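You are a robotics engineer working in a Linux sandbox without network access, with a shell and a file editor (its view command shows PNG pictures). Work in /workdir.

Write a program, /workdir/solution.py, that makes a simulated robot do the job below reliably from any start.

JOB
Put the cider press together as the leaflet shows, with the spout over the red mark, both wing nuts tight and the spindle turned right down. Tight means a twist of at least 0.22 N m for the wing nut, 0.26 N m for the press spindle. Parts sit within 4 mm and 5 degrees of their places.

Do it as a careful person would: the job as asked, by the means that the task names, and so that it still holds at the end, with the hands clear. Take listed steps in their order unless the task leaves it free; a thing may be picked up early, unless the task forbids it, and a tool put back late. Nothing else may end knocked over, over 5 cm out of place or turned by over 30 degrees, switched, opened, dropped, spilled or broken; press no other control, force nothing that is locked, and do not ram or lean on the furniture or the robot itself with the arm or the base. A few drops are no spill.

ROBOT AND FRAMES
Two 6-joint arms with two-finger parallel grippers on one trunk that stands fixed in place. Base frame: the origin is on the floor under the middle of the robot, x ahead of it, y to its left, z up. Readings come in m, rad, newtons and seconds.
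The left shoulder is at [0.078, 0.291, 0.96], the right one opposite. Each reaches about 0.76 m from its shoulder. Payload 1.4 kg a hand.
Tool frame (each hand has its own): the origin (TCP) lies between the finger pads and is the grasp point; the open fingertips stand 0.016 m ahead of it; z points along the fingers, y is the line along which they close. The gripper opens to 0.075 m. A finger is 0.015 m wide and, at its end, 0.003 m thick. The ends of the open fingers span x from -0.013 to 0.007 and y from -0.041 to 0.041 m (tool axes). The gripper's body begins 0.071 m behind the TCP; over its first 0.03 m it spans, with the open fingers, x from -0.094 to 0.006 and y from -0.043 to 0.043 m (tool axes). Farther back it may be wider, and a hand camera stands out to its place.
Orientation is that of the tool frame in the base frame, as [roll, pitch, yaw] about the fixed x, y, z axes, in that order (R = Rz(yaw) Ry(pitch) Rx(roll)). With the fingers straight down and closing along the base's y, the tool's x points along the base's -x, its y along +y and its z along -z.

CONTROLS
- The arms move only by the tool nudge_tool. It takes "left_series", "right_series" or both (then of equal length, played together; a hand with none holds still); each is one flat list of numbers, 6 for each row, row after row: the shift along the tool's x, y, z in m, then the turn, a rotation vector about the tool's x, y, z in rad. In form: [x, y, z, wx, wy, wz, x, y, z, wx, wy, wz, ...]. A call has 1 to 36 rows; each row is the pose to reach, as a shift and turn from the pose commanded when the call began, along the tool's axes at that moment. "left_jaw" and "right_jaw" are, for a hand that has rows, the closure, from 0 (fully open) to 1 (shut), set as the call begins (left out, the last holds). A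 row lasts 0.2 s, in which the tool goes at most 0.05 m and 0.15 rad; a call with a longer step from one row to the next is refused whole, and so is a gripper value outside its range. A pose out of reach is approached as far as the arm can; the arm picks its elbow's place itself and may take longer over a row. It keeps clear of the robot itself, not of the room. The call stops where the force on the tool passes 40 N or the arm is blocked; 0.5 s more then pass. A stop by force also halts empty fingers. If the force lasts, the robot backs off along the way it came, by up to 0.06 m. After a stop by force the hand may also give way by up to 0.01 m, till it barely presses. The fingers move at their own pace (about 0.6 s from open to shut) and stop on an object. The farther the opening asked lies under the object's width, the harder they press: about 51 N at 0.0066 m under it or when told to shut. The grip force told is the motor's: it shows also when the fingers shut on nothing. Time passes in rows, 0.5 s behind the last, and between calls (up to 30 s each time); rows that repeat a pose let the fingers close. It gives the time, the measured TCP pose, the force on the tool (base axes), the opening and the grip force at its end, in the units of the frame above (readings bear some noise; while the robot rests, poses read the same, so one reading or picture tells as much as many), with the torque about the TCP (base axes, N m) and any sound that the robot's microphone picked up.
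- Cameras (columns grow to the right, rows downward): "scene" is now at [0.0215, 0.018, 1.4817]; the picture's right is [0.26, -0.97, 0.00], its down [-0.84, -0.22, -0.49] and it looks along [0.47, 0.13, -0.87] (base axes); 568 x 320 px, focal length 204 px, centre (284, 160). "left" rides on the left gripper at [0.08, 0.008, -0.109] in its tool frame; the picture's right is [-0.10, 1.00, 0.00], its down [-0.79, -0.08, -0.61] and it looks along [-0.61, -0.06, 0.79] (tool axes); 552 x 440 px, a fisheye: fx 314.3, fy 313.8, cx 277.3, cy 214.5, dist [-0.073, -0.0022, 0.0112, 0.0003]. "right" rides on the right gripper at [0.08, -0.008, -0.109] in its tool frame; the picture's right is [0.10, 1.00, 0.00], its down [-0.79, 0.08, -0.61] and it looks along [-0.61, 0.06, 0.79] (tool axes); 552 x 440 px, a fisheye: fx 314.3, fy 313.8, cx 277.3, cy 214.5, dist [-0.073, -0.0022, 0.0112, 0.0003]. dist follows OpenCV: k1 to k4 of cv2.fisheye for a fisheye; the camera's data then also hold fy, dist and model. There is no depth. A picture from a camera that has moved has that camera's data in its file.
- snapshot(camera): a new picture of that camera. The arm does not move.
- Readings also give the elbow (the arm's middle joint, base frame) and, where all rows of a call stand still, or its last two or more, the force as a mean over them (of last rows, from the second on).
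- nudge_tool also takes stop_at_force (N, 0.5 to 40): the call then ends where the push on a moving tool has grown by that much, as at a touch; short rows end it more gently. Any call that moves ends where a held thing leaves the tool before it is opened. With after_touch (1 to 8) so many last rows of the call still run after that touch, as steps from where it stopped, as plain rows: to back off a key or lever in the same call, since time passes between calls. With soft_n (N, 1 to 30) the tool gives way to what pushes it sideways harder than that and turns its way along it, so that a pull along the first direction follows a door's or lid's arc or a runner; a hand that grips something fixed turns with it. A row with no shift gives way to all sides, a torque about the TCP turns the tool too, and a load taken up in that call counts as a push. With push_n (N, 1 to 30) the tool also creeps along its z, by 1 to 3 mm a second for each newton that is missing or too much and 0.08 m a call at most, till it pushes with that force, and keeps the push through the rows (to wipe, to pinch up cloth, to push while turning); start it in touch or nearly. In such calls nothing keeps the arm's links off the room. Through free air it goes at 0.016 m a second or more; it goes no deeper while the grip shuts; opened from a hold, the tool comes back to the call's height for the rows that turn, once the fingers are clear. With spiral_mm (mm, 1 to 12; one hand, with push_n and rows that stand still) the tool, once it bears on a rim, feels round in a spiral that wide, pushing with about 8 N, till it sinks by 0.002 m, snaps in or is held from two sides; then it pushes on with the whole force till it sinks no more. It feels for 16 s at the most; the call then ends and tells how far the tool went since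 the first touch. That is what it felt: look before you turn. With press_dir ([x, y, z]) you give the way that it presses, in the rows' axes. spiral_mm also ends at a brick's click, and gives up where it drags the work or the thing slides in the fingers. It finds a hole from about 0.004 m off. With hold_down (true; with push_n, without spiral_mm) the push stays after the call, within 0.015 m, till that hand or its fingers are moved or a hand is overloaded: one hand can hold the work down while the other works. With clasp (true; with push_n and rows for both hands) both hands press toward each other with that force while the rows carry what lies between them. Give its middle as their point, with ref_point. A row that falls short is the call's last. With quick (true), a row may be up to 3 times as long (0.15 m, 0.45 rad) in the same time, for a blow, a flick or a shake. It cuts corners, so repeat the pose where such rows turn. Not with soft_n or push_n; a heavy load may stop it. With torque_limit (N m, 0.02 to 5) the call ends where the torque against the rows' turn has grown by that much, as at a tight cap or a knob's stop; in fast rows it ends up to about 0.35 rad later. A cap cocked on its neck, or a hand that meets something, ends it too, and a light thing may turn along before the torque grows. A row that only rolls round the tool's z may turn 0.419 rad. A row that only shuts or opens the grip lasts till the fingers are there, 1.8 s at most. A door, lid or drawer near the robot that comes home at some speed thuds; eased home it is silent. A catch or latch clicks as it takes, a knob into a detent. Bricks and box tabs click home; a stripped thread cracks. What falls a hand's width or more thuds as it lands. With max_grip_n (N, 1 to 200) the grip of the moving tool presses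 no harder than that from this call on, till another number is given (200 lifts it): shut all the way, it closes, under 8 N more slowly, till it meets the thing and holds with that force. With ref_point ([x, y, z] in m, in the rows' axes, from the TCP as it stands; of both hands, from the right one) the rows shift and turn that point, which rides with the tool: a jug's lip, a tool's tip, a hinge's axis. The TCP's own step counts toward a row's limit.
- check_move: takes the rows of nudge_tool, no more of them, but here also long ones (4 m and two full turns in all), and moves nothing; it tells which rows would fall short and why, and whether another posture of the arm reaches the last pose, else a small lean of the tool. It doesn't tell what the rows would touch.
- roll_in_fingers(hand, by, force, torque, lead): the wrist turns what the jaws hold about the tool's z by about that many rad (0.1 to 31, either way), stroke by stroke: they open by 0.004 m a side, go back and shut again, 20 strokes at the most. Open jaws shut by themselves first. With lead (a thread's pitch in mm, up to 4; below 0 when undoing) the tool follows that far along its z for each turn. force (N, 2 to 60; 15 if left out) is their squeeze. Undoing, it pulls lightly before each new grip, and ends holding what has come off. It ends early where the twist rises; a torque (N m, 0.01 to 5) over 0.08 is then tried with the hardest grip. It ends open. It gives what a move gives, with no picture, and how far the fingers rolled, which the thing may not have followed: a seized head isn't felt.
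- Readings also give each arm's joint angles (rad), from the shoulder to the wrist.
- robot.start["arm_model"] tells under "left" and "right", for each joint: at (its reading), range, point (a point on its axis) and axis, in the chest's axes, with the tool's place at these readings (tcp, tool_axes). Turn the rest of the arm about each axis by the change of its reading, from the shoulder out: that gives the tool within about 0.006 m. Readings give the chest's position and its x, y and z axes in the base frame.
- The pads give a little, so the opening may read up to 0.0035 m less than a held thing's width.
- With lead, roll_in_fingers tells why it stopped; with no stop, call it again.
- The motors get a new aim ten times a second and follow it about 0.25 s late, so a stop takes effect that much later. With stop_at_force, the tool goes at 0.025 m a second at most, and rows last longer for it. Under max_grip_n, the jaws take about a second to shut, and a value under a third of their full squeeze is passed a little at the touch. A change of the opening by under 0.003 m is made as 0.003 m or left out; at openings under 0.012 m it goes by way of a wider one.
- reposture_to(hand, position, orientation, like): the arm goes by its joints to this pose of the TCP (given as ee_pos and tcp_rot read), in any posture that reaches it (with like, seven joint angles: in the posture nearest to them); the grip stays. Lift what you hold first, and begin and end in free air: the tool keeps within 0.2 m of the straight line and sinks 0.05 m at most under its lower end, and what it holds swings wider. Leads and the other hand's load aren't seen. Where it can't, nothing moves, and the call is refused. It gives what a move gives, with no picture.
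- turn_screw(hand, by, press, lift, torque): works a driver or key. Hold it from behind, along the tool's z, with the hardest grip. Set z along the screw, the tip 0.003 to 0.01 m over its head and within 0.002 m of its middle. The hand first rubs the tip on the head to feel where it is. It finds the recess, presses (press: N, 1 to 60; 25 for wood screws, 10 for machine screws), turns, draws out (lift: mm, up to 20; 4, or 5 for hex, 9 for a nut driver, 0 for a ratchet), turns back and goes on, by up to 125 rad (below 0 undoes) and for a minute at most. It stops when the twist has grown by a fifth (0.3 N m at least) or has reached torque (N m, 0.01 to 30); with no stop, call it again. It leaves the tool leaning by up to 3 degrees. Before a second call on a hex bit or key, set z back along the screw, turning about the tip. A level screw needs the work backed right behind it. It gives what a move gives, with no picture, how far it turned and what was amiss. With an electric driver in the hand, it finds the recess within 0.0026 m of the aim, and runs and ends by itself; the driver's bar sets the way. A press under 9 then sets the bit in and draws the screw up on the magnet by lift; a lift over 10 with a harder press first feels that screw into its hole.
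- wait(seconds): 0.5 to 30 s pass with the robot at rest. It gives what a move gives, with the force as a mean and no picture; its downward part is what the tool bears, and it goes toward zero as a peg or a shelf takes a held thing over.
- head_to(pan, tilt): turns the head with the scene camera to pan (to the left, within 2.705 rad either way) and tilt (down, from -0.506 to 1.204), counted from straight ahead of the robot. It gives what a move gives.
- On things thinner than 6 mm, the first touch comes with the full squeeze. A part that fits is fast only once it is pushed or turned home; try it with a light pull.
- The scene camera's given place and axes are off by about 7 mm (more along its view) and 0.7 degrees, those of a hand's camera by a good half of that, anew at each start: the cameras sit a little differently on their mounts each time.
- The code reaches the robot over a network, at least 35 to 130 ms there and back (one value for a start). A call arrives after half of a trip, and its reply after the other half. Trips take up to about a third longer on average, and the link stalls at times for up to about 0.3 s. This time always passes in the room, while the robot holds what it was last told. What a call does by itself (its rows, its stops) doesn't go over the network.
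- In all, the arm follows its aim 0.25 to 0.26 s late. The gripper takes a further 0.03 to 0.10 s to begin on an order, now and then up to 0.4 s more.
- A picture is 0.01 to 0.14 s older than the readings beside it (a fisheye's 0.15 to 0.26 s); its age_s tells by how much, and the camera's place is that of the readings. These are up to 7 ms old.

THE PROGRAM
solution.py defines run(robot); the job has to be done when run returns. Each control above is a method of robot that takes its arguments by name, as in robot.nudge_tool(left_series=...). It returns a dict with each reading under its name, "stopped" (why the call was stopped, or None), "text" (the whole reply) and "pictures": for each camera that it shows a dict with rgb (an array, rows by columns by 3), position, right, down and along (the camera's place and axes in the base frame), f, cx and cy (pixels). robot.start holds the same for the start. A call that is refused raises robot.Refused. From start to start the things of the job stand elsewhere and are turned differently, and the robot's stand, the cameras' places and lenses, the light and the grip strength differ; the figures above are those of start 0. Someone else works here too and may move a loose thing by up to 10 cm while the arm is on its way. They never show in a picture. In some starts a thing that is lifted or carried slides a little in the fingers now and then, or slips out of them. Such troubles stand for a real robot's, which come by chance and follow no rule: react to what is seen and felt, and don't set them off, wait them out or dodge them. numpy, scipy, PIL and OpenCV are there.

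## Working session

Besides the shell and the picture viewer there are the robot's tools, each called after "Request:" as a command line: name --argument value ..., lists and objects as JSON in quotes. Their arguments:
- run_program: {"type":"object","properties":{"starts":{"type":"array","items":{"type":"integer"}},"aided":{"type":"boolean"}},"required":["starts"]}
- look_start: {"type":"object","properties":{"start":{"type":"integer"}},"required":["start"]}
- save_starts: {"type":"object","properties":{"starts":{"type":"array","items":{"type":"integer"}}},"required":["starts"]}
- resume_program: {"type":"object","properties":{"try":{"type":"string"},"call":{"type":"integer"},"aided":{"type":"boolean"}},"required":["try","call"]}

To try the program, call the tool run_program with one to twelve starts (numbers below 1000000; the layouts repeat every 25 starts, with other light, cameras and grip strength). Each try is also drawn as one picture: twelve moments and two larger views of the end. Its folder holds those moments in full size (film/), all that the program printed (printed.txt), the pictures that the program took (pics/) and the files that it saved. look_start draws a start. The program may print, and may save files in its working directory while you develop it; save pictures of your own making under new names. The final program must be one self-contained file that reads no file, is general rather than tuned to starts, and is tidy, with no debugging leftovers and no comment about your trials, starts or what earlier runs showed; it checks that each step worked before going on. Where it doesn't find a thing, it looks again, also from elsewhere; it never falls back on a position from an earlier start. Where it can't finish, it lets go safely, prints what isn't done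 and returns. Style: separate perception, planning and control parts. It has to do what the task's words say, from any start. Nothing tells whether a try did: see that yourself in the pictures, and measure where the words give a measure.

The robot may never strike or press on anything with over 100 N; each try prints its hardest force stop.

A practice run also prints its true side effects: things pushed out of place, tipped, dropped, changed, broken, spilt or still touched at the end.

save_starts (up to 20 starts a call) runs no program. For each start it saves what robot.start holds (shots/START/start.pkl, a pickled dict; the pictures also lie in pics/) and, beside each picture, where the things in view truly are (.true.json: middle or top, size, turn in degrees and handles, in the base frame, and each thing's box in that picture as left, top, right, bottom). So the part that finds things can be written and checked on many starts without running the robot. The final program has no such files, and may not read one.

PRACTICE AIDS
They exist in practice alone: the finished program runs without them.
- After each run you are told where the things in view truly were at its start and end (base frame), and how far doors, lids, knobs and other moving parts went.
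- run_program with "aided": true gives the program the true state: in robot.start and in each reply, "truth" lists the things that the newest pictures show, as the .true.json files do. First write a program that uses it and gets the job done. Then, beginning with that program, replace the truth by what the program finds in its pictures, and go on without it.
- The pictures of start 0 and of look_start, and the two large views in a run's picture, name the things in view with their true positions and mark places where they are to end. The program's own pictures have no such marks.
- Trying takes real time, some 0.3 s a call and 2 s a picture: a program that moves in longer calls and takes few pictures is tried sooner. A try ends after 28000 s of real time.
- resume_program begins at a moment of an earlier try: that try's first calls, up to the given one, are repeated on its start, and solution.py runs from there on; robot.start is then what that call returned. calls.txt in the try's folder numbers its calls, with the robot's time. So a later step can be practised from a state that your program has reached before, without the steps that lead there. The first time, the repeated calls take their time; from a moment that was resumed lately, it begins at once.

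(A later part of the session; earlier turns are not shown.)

```bash
cd /workdir && sed -n 1,310p src/20_perception.py
```

```text
# ======================================================================== perception

WORKPLACE = np.array([(0.14, -0.45), (0.9, 0.66)])      # the corners of the area in which things are looked for
CELL = 0.002


def grid(area, step, z):
    x, y = np.mgrid[area[0, 0]:area[1, 0]:step, area[0, 1]:area[1, 1]:step]
    return np.stack([x, y, np.full_like(x, z)], -1)


class Picture:
    """A camera's picture, with the strength of its edges in each direction."""

    def __init__(self, data):
        self.rgb = np.ascontiguousarray(data["rgb"])
        self.focal = np.array([data["f"], data.get("fy", data["f"])], float)
        self.centre = np.array([data["cx"], data["cy"]], float)
        self.dist = np.asarray(data["dist"], float) if data.get("model") == "fisheye" else None
        axes = np.array([data["right"], data["down"], data["along"]], float).T
        self.given = pose(Rotation.from_matrix(axes).as_matrix(), data["position"])
        image = cv2.GaussianBlur(self.rgb.astype(np.float32), (0, 0), 0.6)
        level = cv2.GaussianBlur(image.mean(2), (0, 0), 6) + 25
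        gx, gy = (cv2.Scharr(image, cv2.CV_32F, *d) / (32 * level[..., None]) for d in ((1, 0), (0, 1)))
        self.sharp = np.dstack([(gx * gx).mean(2), (gx * gy).mean(2), (gy * gy).mean(2)])
        self.soft = 2 * cv2.GaussianBlur(self.sharp, (0, 0), 1.5)
        self.pose, self.maps = self.given, {}
        self.usable = np.zeros(level.shape, bool)
        self.usable[3:-3, 3:-3] = True
        if self.dist is not None:
            v, u = np.indices(level.shape)
            self.usable &= np.hypot(u - self.centre[0], v - self.centre[1]) < 0.93 * self.focal[0]

    def project(self, X):
        """Pixels of points given in the camera's axes."""
        if self.dist is None:
            return X[..., :2] / np.maximum(X[..., 2:], 1e-3) * self.focal + self.centre
        r = np.hypot(X[..., 0], X[..., 1]) + 1e-9
        angle = np.minimum(np.arctan2(r, X[..., 2]), 1.6)
        a2, k = angle * angle, self.dist
        scale = angle * (1 + a2 * (k[0] + a2 * (k[1] + a2 * (k[2] + a2 * k[3])))) / r
        return X[..., :2] * scale[..., None] * self.focal + self.centre

    def rays(self, pixels):
        xy = (np.asarray(pixels, float) - self.centre) / self.focal
        if self.dist is not None:
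            xy = cv2.fisheye.undistortPoints(xy.reshape(-1, 1, 2), np.eye(3), self.dist).reshape(xy.shape)
        return unit(np.concatenate([xy, np.ones_like(xy[..., :1])], -1))

    def leave_out(self, shape, eye_pose, grow):
        """Bars the pixels that a shape covers; eye_pose is the camera's pose in the shape's axes."""
        height, width = self.usable.shape
        v, u = np.mgrid[0:height:2, 0:width:2] + 0.5
        far = apply(eye_pose, self.rays(np.stack([u, v], -1).reshape(-1, 2)))
        covered = shape.hides(eye_pose[:3, 3], far, grow).reshape(u.shape)
        self.usable &= ~covered.repeat(2, 0).repeat(2, 1)[:height, :width]

    def shows(self, pixels):
        u, v = np.rint(pixels[..., 0]).astype(int), np.rint(pixels[..., 1]).astype(int)
        return self.usable[np.clip(v, 0, self.usable.shape[0] - 1), np.clip(u, 0, self.usable.shape[1] - 1)]

    def strength(self, pixels, normal, soft=False):
        """Contrast across the given directions, less that along them."""
        J = cv2.remap(self.soft if soft else self.sharp, pixels.astype(np.float32), None, cv2.INTER_LINEAR)
        nx, ny = normal[..., 0].astype(np.float32), normal[..., 1].astype(np.float32)
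        across = np.maximum(J[..., 0] * nx * nx + 2 * J[..., 1] * nx * ny + J[..., 2] * ny * ny, 0)
        return np.maximum(np.sqrt(across) - 0.7 * np.sqrt(np.maximum(J[..., 0] + J[..., 2] - across, 0)), 0)

    def normals(self, X, tangent):
        pixels = self.project(X)
        along = unit(self.project(X + 1e-4 * tangent) - pixels)
        return pixels, np.stack([-along[..., 1], along[..., 0]], -1)

    def locate(self, X):
        """Pixels of points given in the base frame."""
        return self.project(apply(inv(self.pose), X))

    def tints(self, pixels):
        """The logarithms of red over blue and of red over green."""
        rgb = cv2.remap(self.rgb, pixels.reshape(1, -1, 2).astype(np.float32), None, cv2.INTER_LINEAR) + 4.0
        return np.log(rgb[0, :, :1] / rgb[0, :, :0:-1]).reshape(pixels.shape)

    def painted(self, kind, poses):
        """For each pose, the share of a part's least matching colour that the picture bears out, by the table's grey."""
        table = self.locate(grid(WORKPLACE, 0.02, TABLE))
        grey = np.percentile(self.tints(table[self.shows(table)]), 35, 0) if self.shows(table).sum() > 20 else 0
        shares = []
        for colour, points in PAINT[kind]:
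            pixels = self.locate(apply(poses, points))
            warm, red = np.moveaxis(self.tints(pixels) - grey, -1, 0)
            fits = dict(red=red > 0.4, wood=(warm > 0.22) & (red < 0.5), grey=warm < 0.3)[colour]
            shares.append(np.where(self.shows(pixels), fits, 0.5).mean(1))
        return np.min(shares, 0)

    def covers(self, area):
        """The corners of that part of an area which the picture shows from near enough; None if there is none."""
        X = grid(area, 0.01, TABLE)
        X = X[self.shows(self.locate(X)) & (norm(X - self.pose[:3, 3]) < (0.65 if self.dist is not None else 2))]
        return np.array([X[:, :2].min(0), X[:, :2].max(0)]) if len(X) > 10 else None

    def edge_maps(self, area, height, cell):
        """How clearly, from 0 to 255, the picture shows a level edge at that height: a map for each of eight directions."""
        key = area.tobytes(), height, cell
        if key not in self.maps:
            pixels = self.locate(grid(area, CELL, height)).astype(np.float32)
            dx, dy = np.gradient(pixels, axis=(0, 1))
            shown, self.maps[key] = self.shows(pixels), []
            for angle in np.arange(8, dtype=np.float32) * np.pi / 8:
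                along = np.cos(angle) * dx + np.sin(angle) * dy
                strength = self.strength(pixels, along[..., ::-1] * np.float32([-1, 1]) / (cv2.magnitude(*cv2.split(along))[..., None] + 1e-9))
                clear = np.where(shown, 255 * strength ** 2 / (strength ** 2 + 0.025 ** 2), 50).astype(np.uint8)
                clear = cv2.blur(cv2.dilate(clear, np.ones((cell // 2 * 2 + 1,) * 2)), (2 * cell - 1,) * 2)
                self.maps[key].append(clear[::cell, ::cell].astype(np.uint16))
        return self.maps[key]


class Outline:
    """The edges of a shape that a picture should show when the shape has about the pose M in the camera's axes."""

    def __init__(self, picture, shape, M, others=()):
        self.picture, self.shape = picture, shape
        eye = inv(M)[:3, 3]
        X, tangent = shape.edges(eye)
        seen = picture.shows(picture.project(apply(M, X)))
        X, tangent = X[seen], tangent[seen]
        seen = ~shape.hides(eye, X)
        for other, N in others:
            a, b = apply(M, shape.middle), apply(N, other.middle)
            if norm(unit(a) - unit(b)) < 1.2 * (shape.radius / norm(a) + other.radius / norm(b)):
                seen &= ~other.hides(inv(N)[:3, 3], apply(inv(N) @ M, X), -0.0002)
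        self.X, self.tangent = X[seen], tangent[seen]

    def __len__(self):
        return len(self.X)

    def match(self, M, reach):
        """For each sample: its pixel and normal, the offset of the likeliest edge within reach, and its weight."""
        pixels, normal = self.picture.normals(apply(M, self.X), self.tangent @ M[:3, :3].T)
        steps = np.arange(-reach - 0.5, reach + 0.51, 0.5)
        profile = self.picture.strength(pixels[:, None] + steps[:, None] * normal[:, None], normal[:, None])
        inner = profile[:, 1:-1]
        clear = ((inner > profile[:, :-2]) & (inner >= profile[:, 2:])) * inner ** 2 / (inner ** 2 + 0.02 ** 2)
        k = (clear * inner ** 0.25 * np.exp(-0.5 * (steps[1:-1] / (0.6 * reach)) ** 2)).argmax(1)
        i = np.arange(len(k))
        a, b, c = profile[i, k], profile[i, k + 1], profile[i, k + 2]
        offset = steps[k + 1] + 0.25 * (a - c) / np.minimum(a - 2 * b + c, -1e-9)
        return pixels, normal, np.where(clear[i, k] > 0, offset, 0), clear[i, k]

    def support(self, M):
        """The share of the outline that lies on edges of the picture."""
        if len(self) < 8:
            return 0.0
        _, _, offset, weight = self.match(M, 1.5)
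        return float((weight * np.exp(-0.5 * (offset / 0.7) ** 2)).mean())

    def normal_equations(self, M, reach):
        """Information matrix and vector for a twist of the shape in its own axes."""
        pixels, normal, offset, weight = self.match(M, reach)
        nudged = self.picture.project(apply(M, self.X[None] + 1e-5 * np.eye(3)[:, None]))
        slope = ((nudged - pixels) * normal).sum(-1).T / 1e-5
        J = np.hstack([slope, np.cross(self.X, slope)])
        weight = weight / (1 + (offset / (0.4 * reach)) ** 2) ** 2 / 1.2 ** 2
        H, g = J.T @ (J * weight[:, None]), J.T @ (weight * offset)
        view = apply(M, self.shape.middle) @ M[:3, :3]
        bias = np.diag([(0.0006 * norm(view)) ** 2] * 3 + [(0.0008 * norm(view) / self.shape.radius) ** 2] * 3)
        bias[:3, :3] += np.outer(view, view) * (0.0008 * norm(view) / self.shape.radius) ** 2
        about = adjoint(pose(p=self.shape.middle))
        damping = np.linalg.inv(np.eye(6) + H @ about @ bias @ about.T)
        return damping @ H, damping @ g

    def refine(self, M, covariance, reaches=(4, 3, 2, 1.5)):
        """The pose near M that fits the picture best, moving only as the covariance allows."""
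        root, moved = matrix_root(covariance), np.zeros(6)
        for reach in reaches if len(self) >= 8 else ():
            H, g = self.normal_equations(M @ from_twist(root @ moved), reach)
            moved += np.linalg.solve(np.eye(6) + root.T @ H @ root, root.T @ g - moved)
        return M @ from_twist(root @ moved)


def search_twists(picture, X, tangent, M, covariance, keep=4, draws=3000):
    """Tries random twists of edge samples that have the pose M; returns the few that meet the most edges."""
    thin = max(1, len(X) // 120)
    X, tangent = X[::thin], tangent[::thin]
    _, normal = picture.normals(apply(M, X), tangent @ M[:3, :3].T)
    rng, root = np.random.default_rng(0), matrix_root(covariance)

    def score(draws, soft):
        pixels = picture.project(apply(M @ from_twist(draws @ root.T), X))
        strength = picture.strength(pixels, normal[None], soft) * picture.shows(pixels)
        return (strength / (strength + 0.03)).mean(1) - 0.003 * (draws ** 2).sum(1)

    tried = 1.2 * rng.standard_normal((draws, 6)) * np.minimum(np.arange(draws) / 100, 1)[:, None]
    best = tried[np.argsort(-score(tried, True))[:3 * keep]]
    for scale, soft in ((0.25, True), (0.1, False)):
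        near = best[:, None] + scale * rng.standard_normal((80, 6)) * (np.arange(80) > 0)[:, None]
        scores = score(near.reshape(-1, 6), soft).reshape(len(best), -1)
        best = near[np.arange(len(best)), scores.argmax(1)][np.argsort(-scores.max(1))]
    return best[:keep] @ root.T


def sweep(picture, shape, lie, area, count=150):
    """Lays the upper edges of a shape over every place and yaw in an area. Returns the best poses and their scores."""
    cell, above = int(shape.radius / CELL / 35) + 1, apply(inv(lie), 10 * EZ)
    X, tangent = shape.edges(above)
    X, tangent, seen = apply(lie, X), tangent @ lie[:3, :3].T, ~shape.hides(above, X)
    X, tangent = (v[seen & (np.abs(tangent[:, 2]) < 0.5)] for v in (X, tangent))
    few = np.unique((X / max(shape.radius / 10, CELL)).round(), axis=0, return_index=True)[1][:250]
    X, heading, step, margin = X[few], np.arctan2(tangent[few, 1], tangent[few, 0]), cell * CELL, 36
    area = area + margin * step * np.array([[-1], [1]])
    maps = [picture.edge_maps(area, TABLE + 2 * CELL * round(z / (2 * CELL)), cell) for z in X[:, 2]]
    rows, columns = np.array(maps[0][0].shape) - 2 * margin
    best, yaws = np.zeros((2, rows, columns), np.uint16)
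    for yaw in range(0, 360, 5):
        cells = (apply(turn(EZ, yaw * DEG), X)[:, :2] / step).round().astype(int) + margin
        total = np.zeros_like(best)
        for (i, j), level, direction in zip(cells, maps, ((heading / DEG + yaw) / 22.5).round().astype(int) % 8):
            total += level[direction][i:i + rows, j:j + columns]
        yaws[total > best], best = yaw, np.maximum(total, best)
    peaks = np.argwhere(best >= cv2.dilate(best, np.ones((7, 7))))
    peaks = tuple(peaks[np.argsort(-1.0 * best[tuple(peaks.T)])[:count]].T)
    x, y = area[0][:, None] + (np.array(peaks) + margin) * step
    return upright(x, y, TABLE, yaws[peaks] * DEG) @ lie, best[peaks] / 255 / len(X)


def pixel_spread(picture, X, M, covariance):
    """How far, in pixels, the points may lie from where they are expected."""
    X = X[::max(1, len(X) // 20)]
    moved = picture.project(apply(M @ from_twist(matrix_root(covariance).T), X)) - picture.project(apply(M, X))
    return float(np.sqrt((moved ** 2).sum((0, 2)).mean()))


def find_mount(side, nominal, pictures):
    """Where the hand's camera truly sits on the gripper, from pictures of the open fingers."""
    M = inv(nominal)
    shape = finger_outline(side, nominal[:3, 3])
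    outlines = [Outline(picture, shape, M) for picture in pictures]
    view = nominal[:3, 2]
    loose = np.diag([0.003 ** 2] * 3 + [0.0] * 3)
    loose[:3, :3] += 0.005 ** 2 * np.outer(view, view)
    fits = []
    for outline in outlines:
        for twist in search_twists(outline.picture, outline.X, outline.tangent, M, loose, keep=3):
            fits.append(outline.refine(M @ from_twist(twist), loose))
    M = max(fits, key=lambda fit: sum(outline.support(fit) for outline in outlines))
    for reach in (2, 1.5, 1.5):
        H, g = map(sum, zip(*(outline.normal_equations(M, reach) for outline in outlines)))
        M = M @ pose(p=np.linalg.solve(H[:3, :3] + np.eye(3), g[:3]))
    return inv(M)


class Body:
    """A thing on the table or in a hand. While a hand holds it, its pose is given in that tool's axes."""

    def __init__(self, kind, block):
        self.kind, self.shape, self.block = kind, SHAPES[kind], block
        self.pose, self.hand, self.width = None, None, None     # the width is the one between the fingers
        self.support = None         # how well the last picture bore the pose out; None if it didn't show the thing
        self.fitted = kind == "frame"   # whether it is part of the press by now
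        self.sure, self.misses = False, 0   # whether it has been found from two places, and how often that failed
        self.may_be_tipped = kind == "spindle"

    @property
    def level_axes(self):
        """The base frame's axes at the middle of the thing, which lies at rest."""
        return pose(p=apply(self.pose, self.shape.middle))


def resting(lateral, yaw, height=0.0001, tilt=0.001):
    """The spread of the pose of a thing that stands on something."""
    return np.array([lateral, lateral, height, tilt, tilt, yaw])


class World:
    """One Kalman filter over the faults of the arms and of the head camera, and the poses of all things."""

    KINDS = ("frame", "leaflet", "pan", "basket", "beam", "rest", "board", "board", "block", "spindle", "pad", "nut", "nut",
             "platform")
    AGREES = 0.33

    def __init__(self):
        self.arms = {side: Kinematics(side) for side in ("left", "right")}
        self.mounts, self.joints, self.openings = {}, {}, {}
        self.head_fault, self.ground = np.eye(4), np.zeros((0, 2))
        n = len(Kinematics.FAULT_SPREAD)
        self.blocks = {"left": slice(0, n), "right": slice(n, 2 * n), "scene": slice(2 * n, 2 * n + 6)}
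        self.bodies = [Body(kind, slice(2 * n + 6 * i, 2 * n + 6 * i + 6)) for i, kind in enumerate(self.KINDS, 1)]
        self.covariance = np.diag(np.r_[Kinematics.FAULT_SPREAD, Kinematics.FAULT_SPREAD, 0.005, 0.005, 0.01,
                                        [0.01] * 3, np.zeros(6 * len(self.bodies))] ** 2)
        self["platform"].pose, self["platform"].sure = np.eye(4), True

    def all(self, kind):
        return [body for body in self.bodies if body.kind == kind]

    def __getitem__(self, kind):
        return self.all(kind)[0]

    def parts(self):
        return [body for kind in ORDER for body in self.all(kind)]

    def known(self):
        return [body for body in self.bodies if body.pose is not None]

    def tool(self, side):
        return self.arms[side].true_chain(self.joints[side])[-1]

    def load(self, side):
        return next((body for body in self.bodies if body.hand == side), None)
```

```bash
cd /workdir && sed -n 310,590p src/20_perception.py
```

```text
    def table(self):
        """The part of the table that is surely there, as half planes: what lies between the things on it."""
        points = np.vstack([self.ground] + [apply(body.pose, body.shape.bulk)[:, :2] for body in self.known()
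                                            if not body.hand and body.kind != "platform"])
        hull = ConvexHull(points)
        self.ground = points[hull.vertices]
        return hull.equations

    def place_of(self, body):
        return self.tool(body.hand) @ body.pose if body.hand else body.pose

    def put(self, body, T, spread=np.zeros(6), base=None):
        """Forgets what was known of the body's pose and starts again from this one, which may hang on another body's."""
        body.pose, body.hand = T, None
        self.covariance[body.block] = self.covariance[:, body.block] = 0
        if base:
            A = adjoint(inv(T) @ base.pose)
            self.covariance[body.block] = A @ self.covariance[base.block]
            self.covariance[:, body.block] = self.covariance[:, base.block] @ A.T
        self.loosen(body, spread)

    def lay(self, body, T, spread, base=None):
        """Puts the body at rest. If it lies tipped, it may also have rolled."""
        self.put(body, T, spread, base)
        self.loosen(body, np.array([0, 0, 0, 0.02, 0, 0.15]) * (tilt_of(T) > 0.5), np.eye(4))

    def loosen(self, body, spread, axes=None):
        """Adds to the spread of the body's pose: in level axes, or in others that are given in the body's own."""
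        A = adjoint(inv(body.pose) @ body.level_axes if axes is None else axes)
        self.covariance[body.block, body.block] += A @ np.diag(np.square(spread)) @ A.T

    def take(self, body, side, grasp):
        """The fingers have shut on the body, and so have centred and squared it between them."""
        miss = to_twist(inv(self.tool(side)) @ body.pose @ grasp.pose) * [1, 0, 1, 0, 1, 0]
        self.put(body, from_twist(miss) @ inv(grasp.pose), [0.0003] * 3 + [0.008] * 3)
        body.hand, body.width, body.fitted, body.may_be_tipped = side, grasp.width, False, True
        self.slide(body, 0.001, 0.03)

    def slide(self, body, distance, angle):
        """Allows for a held body's sliding along the pads. A thin wall can also cock between them."""
        cocking = angle if body.kind in VESSELS else 0.1 * angle
        self.loosen(body, [distance, 0.1 * distance, distance, cocking, angle, cocking], inv(body.pose) @ shift(z=0.008))

    def shake(self, body, spread):
        """Allows for a shift of the body; the parts of the press shift together."""
        slope = np.zeros((len(self.covariance), 6))
        for other in self.known():
            if other is body or (other.fitted and body.fitted):
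                slope[other.block] = adjoint(inv(other.pose) @ body.level_axes)
        self.covariance += slope @ np.diag(np.square(spread)) @ slope.T

    def jostle(self, lateral):
        """Allows for a shift of the press, and for one that large of each part that lies loose in it."""
        self.shake(self["frame"], resting(0.0007, 0.007))
        for body in self.known():
            if body.fitted and body.kind in STACK:
                self.loosen(body, resting(lateral, 0.5 * lateral / body.shape.radius + 0.005 * (body.kind == "block")))

    def arm_moved(self, side, q, opening):
        """Takes new readings. Joints that have turned may have taken up their slack the other way."""
        if side in self.joints:
            kept = np.exp(-np.abs(q - self.joints[side]) / 0.02)
            slack = np.arange(len(self.covariance))[self.blocks[side]][Kinematics.SLACK]
            self.arms[side].faults[Kinematics.SLACK] *= kept
            self.covariance[slack] *= kept[:, None]
            self.covariance[:, slack] *= kept
            self.covariance[slack, slack] += (1 - kept ** 2) * Kinematics.FAULT_SPREAD[Kinematics.SLACK] ** 2
        self.joints[side], self.openings[side] = q, opening

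    def camera(self, name, picture):
        """The camera's pose, and how its twist depends on the filter's state."""
        slope = np.zeros((6, len(self.covariance)))
        if name == "scene":
            slope[:, self.blocks[name]] = np.eye(6)
            return picture.given @ self.head_fault, slope
        arm = self.arms[name]
        trials = arm.faults + 1e-6 * np.eye(len(arm.faults) + 1, len(arm.faults), -1)
        poses = arm.true_chain(self.joints[name], trials)[-1] @ self.mounts[name]
        slope[:, self.blocks[name]] = to_twist(inv(poses[0]) @ poses[1:]).T / 1e-6
        return poses[0], slope

    def expected(self, name, picture):
        """For each known body: its pose in the camera's axes, and how its twist depends on the filter's state."""
        C, camera_slope = self.camera(name, picture)
        result = {}
        for body in self.known():
            M = inv(self.mounts[name]) @ body.pose if body.hand == name else inv(C) @ self.place_of(body)
            slope = -adjoint(inv(M)) @ camera_slope * (body.hand != name)
            slope[:, body.block] += np.eye(6)
            result[body] = M, slope
        return result

    def _correct(self, step):
        for side, arm in self.arms.items():
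            arm.faults = arm.faults + step[self.blocks[side]]
        self.head_fault = self.head_fault @ from_twist(step[self.blocks["scene"]])
        for body in self.known():
            body.pose = body.pose @ from_twist(step[body.block])

    def _outline(self, picture, body, M, expected):
        others = [(other.shape, N) for other, (N, _) in expected.items() if other is not body]
        return Outline(picture, body.shape, M, others)

    def _best_fit(self, picture, body, expected):
        """The body's best pose in the picture within what the filter allows, with its outline and support."""
        M, slope = expected[body]
        covariance = slope @ self.covariance @ slope.T
        outline = self._outline(picture, body, M, expected)
        if len(outline) < 20:
            return M, outline, None
        spread = pixel_spread(picture, outline.X, M, covariance)
        twists = [np.zeros(6)]
        if spread > 1.2:
            draws = int(np.clip(150 * spread ** 2, 500, 12000))
            twists += list(search_twists(picture, outline.X, outline.tangent, M, covariance, draws=draws))
        fits = [outline.refine(M @ from_twist(twist), covariance, (3, 2, 1.5)) for twist in twists]
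        M = max(fits, key=outline.support)
        if spread > 3:
            outline = self._outline(picture, body, M, expected)
        M = outline.refine(M, covariance, (2, 1.5, 1.5))
        return M, outline, outline.support(M)

    def try_fit(self, name, picture, body):
        """The outline and the support of the body's best pose in the picture; nothing is learnt from it."""
        _, outline, support = self._best_fit(picture, body, self.expected(name, picture))
        return outline, support or 0.0

    def calibrated(self, name, picture):
        """Whether it is known well enough where the camera looks."""
        slope = self.camera(name, picture)[1][3:]
        return np.trace(slope @ self.covariance @ slope.T) < 0.025 ** 2

    def snapshot(self):
        return (self.covariance.copy(), self.head_fault, [arm.faults for arm in self.arms.values()],
                [body.pose for body in self.bodies])

    def return_to(self, snapshot):
        self.covariance, self.head_fault, faults, poses = snapshot
        for arm, arm_faults in zip(self.arms.values(), faults):
            arm.faults = arm_faults
        for body, T in zip(self.bodies, poses):
            body.pose = T

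    def doubt(self, name, picture, body, spread=None):
        """Allows for a larger shift of the body, or for one of this spread, if the picture fits clearly better so."""
        expected, kept = self.expected(name, picture), self.covariance.copy()
        near = self._best_fit(picture, body, expected)[2]
        if spread is not None:
            self.loosen(body, spread)
        elif body.hand:
            self.slide(body, 0.004, 0.12)
        else:
            self.shake(body, resting(0.005, 0.002 / body.shape.radius + 0.02))
        wide = self._best_fit(picture, body, expected)[2]
        lead = dict(pad=0.15, spindle=0.15, nut=0.1).get(body.kind, 0.02) if body.hand else 0.07
        if near is None or wide is None or wide < max(near + lead, self.AGREES):
            self.covariance = kept

    def choose(self, name, picture, body, poses, spread, base=None):
        """Starts the body anew from whichever of the poses the picture bears out best; the first has the benefit of doubt."""
        supports = []
        for T in poses:
            self.put(body, T, spread, base)
            supports.append(self.try_fit(name, picture, body)[1] + 0.04 * (not supports))
        self.put(body, poses[np.argmax(supports)], spread, base)

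    def observe(self, name, picture, doubted=(), only=None):
        """Fits the known things to a picture one by one, best known and largest first, and learns from each fit."""
        for body in doubted:
            self.doubt(name, picture, body)
        expected = self.expected(name, picture)

        def rank(body):
            M, slope = expected[body]
            own = np.sqrt(np.trace(self.covariance[body.block, body.block][:3, :3]))
            return (own + 0.003) * norm(apply(M, body.shape.middle)) / body.shape.radius + (body.kind == "leaflet")

        for body in only or sorted(expected, key=rank):
            body.support = None
            M, slope = expected[body]
            small = body.shape.radius < 0.03 * norm(apply(M, body.shape.middle))
            if small or body.hand not in (None, name) or (body.kind == "platform" and name != "scene"):
                continue
            fit, outline, body.support = self._best_fit(picture, body, expected)
            if body.support is None or body.support < self.AGREES:
                continue
            H, g = outline.normal_equations(fit, 1.5)
            spread = self.covariance @ slope.T
            gain = spread @ np.linalg.inv(np.eye(6) + H @ slope @ spread)
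            self._correct(gain @ (g + H @ to_twist(inv(M) @ fit)))
            self.covariance -= gain @ H @ spread.T
            self.covariance = (self.covariance + self.covariance.T) / 2
            expected = self.expected(name, picture)
        picture.pose = self.camera(name, picture)[0]


class Finder:
    """Finds the things whose places aren't known."""

    def __init__(self, world):
        self.world = world
        self.riders = {}        # the fitted parts of a frame that is being looked for, with their poses on it

    def forget(self, body):
        if body.kind == "frame" and body.pose is not None:
            self.riders = {other: inv(body.pose) @ other.pose for other in self.world.known() if other.fitted}
            for other in self.riders:
                other.pose = None
        body.pose, body.sure, body.misses, body.fitted = None, False, 0, body.kind == "frame"

    def guess(self, body, T):
        """Starts the body from a rough pose. An upright spindle may stand higher, in its rest."""
        height = 0.004 if body.kind == "spindle" and tilt_of(T) < 0.5 else 0.0003
        self.world.lay(body, T, resting(0.002 + 0.015 * body.shape.radius, min(0.15, 0.008 / body.shape.radius), height, 0.002))
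        for other, ride in self.riders.items() if body.kind == "frame" else ():
            if other is not body:
                self.world.put(other, T @ ride, resting(0.001, 0.03), body)

    def view(self, picture, body, poses):
        """For each pose: whether the picture would show the body well, clear of the known things, and their overlap."""
        X, eye = apply(poses, body.shape.bulk).reshape(-1, 3), picture.pose[:3, 3]
        hidden, inside, overlap = np.zeros((3, len(X)), bool)
        for other in self.world.known():
            if other is not body and not (other.fitted and body.fitted):
                local, e = (apply(inv(self.world.place_of(other)), v) for v in (X, eye))
                hidden |= other.shape.hides(e, local)
                inside |= other.shape.distance(local) < -0.002 - 0.02 * ((body.kind, other.kind) == ("spindle", "rest"))
                overlap |= other.shape.hides(e, 2 * local - e, 0.004) & (other.kind != "rest")
        shown, hidden, inside, overlap = (v.reshape(len(poses), len(body.shape.bulk)).mean(1) for v in (
            picture.shows(picture.locate(X)), hidden, inside, overlap))
        size = picture.focal[0] * body.shape.radius / norm(poses[:, :3, 3] - eye)
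        return (shown > 0.8) & (hidden < 0.4) & (inside < 0.1) & (size > 13.5), overlap

    def detect(self, name, picture, body, area):
        """Starts the body from the pose in which the picture shows it clearly, if there is one in the area."""
        lies = lies_of(body.kind)[:None if body.may_be_tipped else 1]
        poses, scores = map(np.concatenate, zip(*(sweep(picture, body.shape, lie, area) for lie in lies)))
        turns = dict(frame=2, pan=4).get(body.kind, 1)
        poses = (poses[np.argsort(-scores), None] @ turn(EZ, np.arange(turns) * 2 * np.pi / turns)).reshape(-1, 4, 4)
        poses = poses[picture.painted(body.kind, poses) > 0.45]
        good, overlap = self.view(picture, body, poses)
        best, most = None, 0
        for i in sorted(np.flatnonzero(good), key=lambda i: overlap[i] > 0.5)[:8]:
            self.guess(body, poses[i])
            outline, support = self.world.try_fit(name, picture, body)
            merit = support - 0.25 * overlap[i] * (body.shape.radius < 0.06)
            if merit > CLEARLY[body.kind] and (merit - 0.3) * np.sqrt(len(outline)) > most:
                best, most = poses[i], (merit - 0.3) * np.sqrt(len(outline))
        self.forget(body)
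        if best is not None:
            self.guess(body, best)
            self.world.observe(name, picture, only=[body])
        return best is not None

    def confirm(self, name, picture, body):
        """Finds the body afresh. If it is where it was seen before, it is sure; if it stays unseen, it is given up."""
        world, middle = self.world, apply(body.pose, body.shape.middle)
        before, kept, misses = body.pose, world.snapshot(), body.misses + picture.shows(picture.locate(middle))
        area = picture.covers(middle[:2] + np.array([[-0.03], [0.03]]))
        if area is not None and self.view(picture, body, before[None])[0][0]:
            self.forget(body)
            found = self.detect(name, picture, body, area)
            if found and body.shape.apart(inv(before) @ body.pose) > 0.01:
                return
            world.return_to(kept)
            body.sure, misses = found, misses + 2
        body.misses = misses
        if misses > 4 and not body.sure:
            self.forget(body)

    def search(self, name, picture):
        """Learns from the known things in a picture, checks the unsure ones, and looks for the missing ones."""
        world = self.world
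        world.observe(name, picture)
        area = picture.covers(WORKPLACE)
        for body in world.bodies if area is not None and world.calibrated(name, picture) else ():
            if body.pose is not None and not body.sure and name != "scene":
                self.confirm(name, picture, body)
            if body.pose is None and not body.sure:
                body.sure = self.detect(name, picture, body, area) and body.kind == "leaflet"
```

```bash
cd /workdir && sed -n 1,250p src/30_planning.py
```

```text
# ======================================================================== planning

Grasp = namedtuple("Grasp", "pose width opening cost")      # the pose is the tool's, in the part's axes
Move = namedtuple("Move", "side grasp goal final")
Haul = namedtuple("Haul", "side grasp way")                 # the way is a series of motions from where the part lies
HOVER = 0.015                                               # how far above its way in a carried part arrives
LIFT = 0.03                                                 # how far a part is raised before it is carried
HOP = 0.048                                                 # how far a hauled part is raised to pass over others
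GOOD = 3.0                                                  # a move that costs less is taken without a search for relays
STEP = 10 * DEG                                             # strokes are planned in such steps
LEANS = np.r_[-65:-10:5, -10:10:2.5, 10:36:5] * DEG          # how the hand may lean at a screw
CLEAR = 0.02                                                # how far the fingers rise to get clear of a screw
BACK = 0.04                                                 # how far the hand comes and goes along its fingers
WALL = 0.675                                                # the room is known to be free up to this y


def select(grasps, index):
    return Grasp(*(np.asarray(field)[index] for field in grasps))


def hand_room(shape, tools, opening):
    """How far the hand is from a shape, for tool poses in the shape's axes."""
    centres = apply(tools, HAND_BALLS[:, :3] + np.multiply.outer(np.multiply.outer(opening, HAND_BALLS[:, 4]), EY))
    return (shape.distance(centres.reshape(-1, 3)).reshape(centres.shape[:-1]) - HAND_BALLS[:, 3]).min(-1)


@functools.cache
def pinches_of(kind):
    """One grasp for each pinch and each way round of the fingers, with the TCP at the pinch."""
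    found = []
    for (point, axis, width, cost), sign in itertools.product(PINCHES[kind], (1, -1)):
        y, z = sign * axis, EX if abs(axis[2]) > 0.5 else EZ
        found.append((pose(np.stack([np.cross(y, z), y, z], 1), point), width, width, cost))
    return Grasp(*map(np.array, zip(*found)))


def varied(pinches, swing, depth, gape, tilt=0.0, twist=0.0):
    """Grasps that come from that side, end that far behind the pinch, open that much wider, and are that much askew."""
    skew = np.hypot(tilt, twist)
    tools = pinches.pose @ turn(EY, swing) @ turn(EX, tilt) @ turn(EZ, twist) @ shift(0.0005, 0, -depth)
    return Grasp(tools, pinches.width, np.minimum(pinches.width + gape + 0.03 * skew, OPEN),
                 pinches.cost + 50 * depth + 40 * (0.016 - gape) + 2 * skew)


@functools.cache
def grasps_of(kind):
    """All grasps that hold a kind of part true, from every side from which the hand gets at a pinch."""
    pinches = pinches_of(kind)
    index, swing, depth = map(np.array, zip(*itertools.product(
        np.flatnonzero(pinches.cost < LOOSE), np.arange(48) * np.pi / 24, (0.012, 0.0095, 0.007, 0.003))))
    grasps = varied(select(pinches, index), swing, depth, 0.016)
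    for back, gape, room in ((0, 0.002, -0.0005), (0, 0.016, 0.0015), (0.01, 0.016, 0.0015), (0.02, 0.016, 0.0015)):
        grasps = select(grasps, hand_room(SHAPES[kind], grasps.pose @ shift(z=-back), grasps.width + gape) > room)
    return grasps


def fingertips(lean, low, bearing):
    """The tool leaning about y, with the pads' lowest corner at that height and the part that bears on the z axis."""
    T = turn(EY, np.pi + lean)
    rim = apply(T, np.linspace(PAD_CORNERS[:-1], PAD_CORNERS[1:], 60).reshape(-1, 3))
    chord = rim[rim[:, 2] < rim[:, 2].min() + bearing, 0]
    return shift(-(chord.min() + chord.max()) / 2, 0, low - rim[:, 2].min()) @ T


@functools.cache
def twists_of(kind):
    """All grasps by which a screw can be turned."""
    return Grasp(*map(np.array, zip(*[
        (turn(EZ, yaw + flip) @ fingertips(lean, low, bearing), width, width + 0.016, abs(wrap(yaw, np.pi / 2)) - 20 * width)
        for yaw, low, bearing, width in THREADS[kind].twists for flip in (0, np.pi) for lean in LEANS])))


def plumb(T):
    return upright(*T[:3, 3], yaw_of(T))


def screwed(kind, angle):
    """The motion of a screw that is turned clockwise by that angle, in its own axes."""
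    return shift(z=-THREADS[kind].pitch * np.asarray(angle) / (2 * np.pi)) @ turn(EZ, -angle)


def seats(world, body):
    """The poses that a part may have in the press, and from how far above them its way is narrow."""
    frame = world["frame"].pose

    def on(base, height, count):
        return upright(*base[:2, 3], TABLE + height, yaw_of(frame) + np.arange(count) * 2 * np.pi / count)

    twins = [other.pose for other in world.all(body.kind) if other.fitted and other is not body]
    floor = BASE_TOP + PAN_FLOOR
    if body.kind == "pan":
        return on(frame, BASE_TOP, 1), 0.008
    if body.kind == "basket":
        return on(frame, floor, 20), 0.008
    if body.kind == "board":
        poses = on((frame + world["basket"].pose) / 2, floor + PULP, 2) @ shift(y=0.0004)
        return (poses[gap(poses, twins[0])[1] > np.pi / 2] if twins else poses), BASKET_TOP - PULP
    if body.kind == "block":
        return on(frame, floor + PULP + BOARD_TOP, 2), 0.0
    if body.kind == "pad":
        return on(world["block"].pose, floor + PULP + BOARD_TOP + RECESS, 24), BLOCK_TOP - RECESS
    if body.kind == "beam":
        return on(frame, SHOULDER, 2), ROD_TOP - SHOULDER
    if body.kind == "spindle":
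        return on(world["beam"].pose, SHOULDER + BEAM_TOP - 0.004, 24), 0.004
    rods = [frame @ shift(x) for x in (-ROD_X, ROD_X)]
    return np.vstack([on(rod, ROD_TOP - 0.001, 24) for rod in rods
                      if all(norm((rod - twin)[:2, 3]) > 0.05 for twin in twins)]), 0.001


def nearest_seat(world, body):
    """The seat that the body is nearest to; one that may have any yaw has the body's."""
    poses = seats(world, body)[0]
    distance, angle = gap(poses, body.pose)
    seat = poses[(distance + 0.01 * angle).argmin()]
    return upright(*seat[:3, 3], yaw_of(body.pose)) if len(poses) > 2 else seat


def held_as(body, grasp, count=1):
    """The grasp as the body now sits in the hand, as a list."""
    return Grasp(*(np.array([field] * count) for field in grasp._replace(pose=inv(body.pose))))


class Planner:
    """Finds grasps, resting places and free ways, from what the world model holds."""

    def __init__(self, world):
        self.world = world
        self.rng = np.random.default_rng(0)
        self.shunned = []       # tool poses at which a step went wrong

    @contextlib.contextmanager
    def at_turn_of(self, body):
        """Makes the world look as it will when all the parts before this one are in the press."""
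        parts = self.world.parts()
        earlier = {other: other.pose for other in parts[:parts.index(body)] if not other.fitted}
        try:
            for other in earlier:
                other.pose, other.fitted = seats(self.world, other)[0][0], True
            yield
        finally:
            for other, T in earlier.items():
                other.pose, other.fitted = T, False

    # ---- room

    def room(self, X, without=(), side=None, sight=0.08, floor=TABLE):
        """How far each point is from the table, the things, the robot and the other arm; exact up to sight."""
        flat = X.reshape(-1, 3)
        unseen = max([2 * body.shape.middle[2] for body in self.world.bodies if body.pose is None], default=0)
        least = np.minimum(flat[:, 2] - floor - unseen, WALL - flat[:, 1])
        sight = np.broadcast_to(sight, X.shape[:-1]).ravel()
        for body in self.world.known():
            if body not in without:
                T = self.world.place_of(body)
                near = norm(flat - apply(T, body.shape.middle)) < body.shape.radius + sight
                if near.any():
                    least[near] = np.minimum(least[near], body.shape.distance(apply(inv(T), flat[near])))
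        for other in set(self.world.arms) - {side} if side else ():
            centres, sizes, _ = self.world.arms[other].balls(self.world.joints[other], OPEN)
            for centre, size in zip(centres[sizes > 0.025], sizes[sizes > 0.025]):
                least = np.minimum(least, norm(flat - centre) - size - 0.07)
        return least.reshape(X.shape[:-1])

    def clearance(self, side, q, opening, load=None):
        """How much room the arm has at these joint angles, with the body that it may hold."""
        centres, radii, tool = self.world.arms[side].balls(q, opening)
        radii = radii + 0.03 * norm(centres - tool[..., None, :3, 3])
        least = (self.room(centres, [load], side, radii + 0.02) - radii).min(-1)
        if load:
            least = np.minimum(least, self.room(apply(tool @ load.pose, load.shape.bulk), [load], side, 0.02).min(-1))
        return least

    def body_room(self, body, poses):
        """How far the body would be from the other things at each of the poses."""
        points = apply(poses, body.shape.bulk)
        points[..., 2] = np.maximum(points[..., 2], TABLE + 0.012)
        return self.room(points, [body], sight=0.04, floor=0.0).min(-1)

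    def judge(self, side, stations, opening, without):
        """For each series of tool poses: how many times the room that it needs the arm has, and what they cost."""
        opening, half = np.broadcast_to(opening, len(stations)), len(stations) // 2
        if stations.size > 80000:
            return np.hstack([self.judge(side, stations[part], opening[part], without) for part in np.s_[:half, half:]])
        arm, (ease, cost) = self.world.arms[side], np.full((2, len(stations)), [[-np.inf], [np.inf]])
        left = np.flatnonzero(stations[:, 0, 2, 2] < 0.1)
        for count in (1, None):
            left = left[arm.ideal_joints(stations[left, :count])[1].min(1) > -0.04] if len(left) else left
        if len(left):
            q, margin = arm.joints(stations[left], 1)
            reached = margin.min(1) > 0.01
            left, q, margin = left[reached], q[reached], margin.min(1)[reached]
        if len(left):
            centres, radii, tools = arm.balls(q, opening[left, None])
            needed = 0.0007 + 0.05 * np.maximum(norm(centres - tools[..., None, :3, 3]) - 0.02, 0)
            free = ((self.room(centres, without, None, radii + 0.03) - radii) / needed).min((1, 2))
            sight_line = np.multiply.outer((0.2, 0.35, 0.5, 0.65), self.world.mounts[side][:3, 3])
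            blind = self.room(apply(tools, sight_line), without, None, 0.01).min((1, 2)) < 0.006
            ease[left] = np.minimum(free, margin / 0.06)
            cost[left] = 1 / np.clip(free, 0.1, 5) + 0.03 / margin + 0.4 * (np.pi - tilt_of(tools[:, 0])) ** 2 + 3 * blind
            for T in self.shunned:
                distance, angle = gap(tools[:, 0], T)
                cost[left] += (distance < 0.07) & (angle < 0.4)
        return ease, cost

    def rate(self, side, stations, opening, without, least_ease=1.0):
        """The cost of each series of tool poses; infinite where one is out of reach or touches something."""
        ease, cost = self.judge(side, stations, opening, without)
        return np.where(ease > least_ease, cost, np.inf)

    # ---- views

    def sight(self, field, cameras, X, hidden=False):
        """How well a hand's camera, with that field of view, sees each point from each of the poses."""
        local = apply(inv(cameras), X)
        steep = np.maximum(cameras[:, 2, 3:] - X[:, 2], 0) / norm(local)
        quality = field.shows(field.project(local)) * np.minimum(0.33 / norm(local), 1) ** 2 * steep
        for row, camera in zip(quality, cameras) if hidden else ():
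            for body in self.world.known():
                if body.sure:
                    back, open_to_view = inv(self.world.place_of(body)), np.flatnonzero(row)
                    row[open_to_view] *= ~body.shape.hides(apply(back, camera[:3, 3]), apply(back, X[open_to_view]))
        return quality

    def viewpoint(self, side, field, X, weights, taken, lowest):
        """The tool pose from which the points are seen best, away from the camera places taken so far, and its worth."""
        arm = self.world.arms[side]
        q = self.rng.uniform([-1.1, -0.6, 0.5, -0.8, 0.9, -1.9], [1.0, 1.1, 2.5, 1.4, 2.2, 1.9], (4000, 6))
        tools = arm.true_chain(q)[-1]
        cameras = tools @ self.world.mounts[side]
        good = (tools[:, 2, 3] > lowest) & (tools[:, 2, 3] < 1.12) & (cameras[:, 2, 2] < -0.3) & (tools[:, 0, 3] > 0.2)
        for place in taken:
            good &= norm(cameras[:, :3, 3] - place) > 0.1
        good = np.flatnonzero(good)
        good = good[self.clearance(side, q[good], OPEN) > 0.018]
        good = good[np.argsort(-self.sight(field, cameras[good], X) @ weights)[:25]]
        worth = self.sight(field, cameras[good], X, hidden=True) @ weights
        return (worth.max(), side, tools[good[worth.argmax()]]) if len(good) else (-1, side, None)

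    # ---- grasps and moves

    def rate_grasps(self, side, body, grasps, poses, rise=LIFT, least_ease=1.0):
        """For each pose of the body and each grasp, the cost of taking it up there or of setting it down."""
        tools = (poses[:, None] @ grasps.pose).reshape(-1, 4, 4)
        stations = np.stack([tools, shift(z=rise) @ tools, tools @ shift(z=-BACK / 2), tools @ shift(z=-BACK)], 1)
        cost = self.rate(side, stations, np.tile(grasps.opening, len(poses)), [body], least_ease)
        return cost.reshape(len(poses), len(grasps.pose))
```

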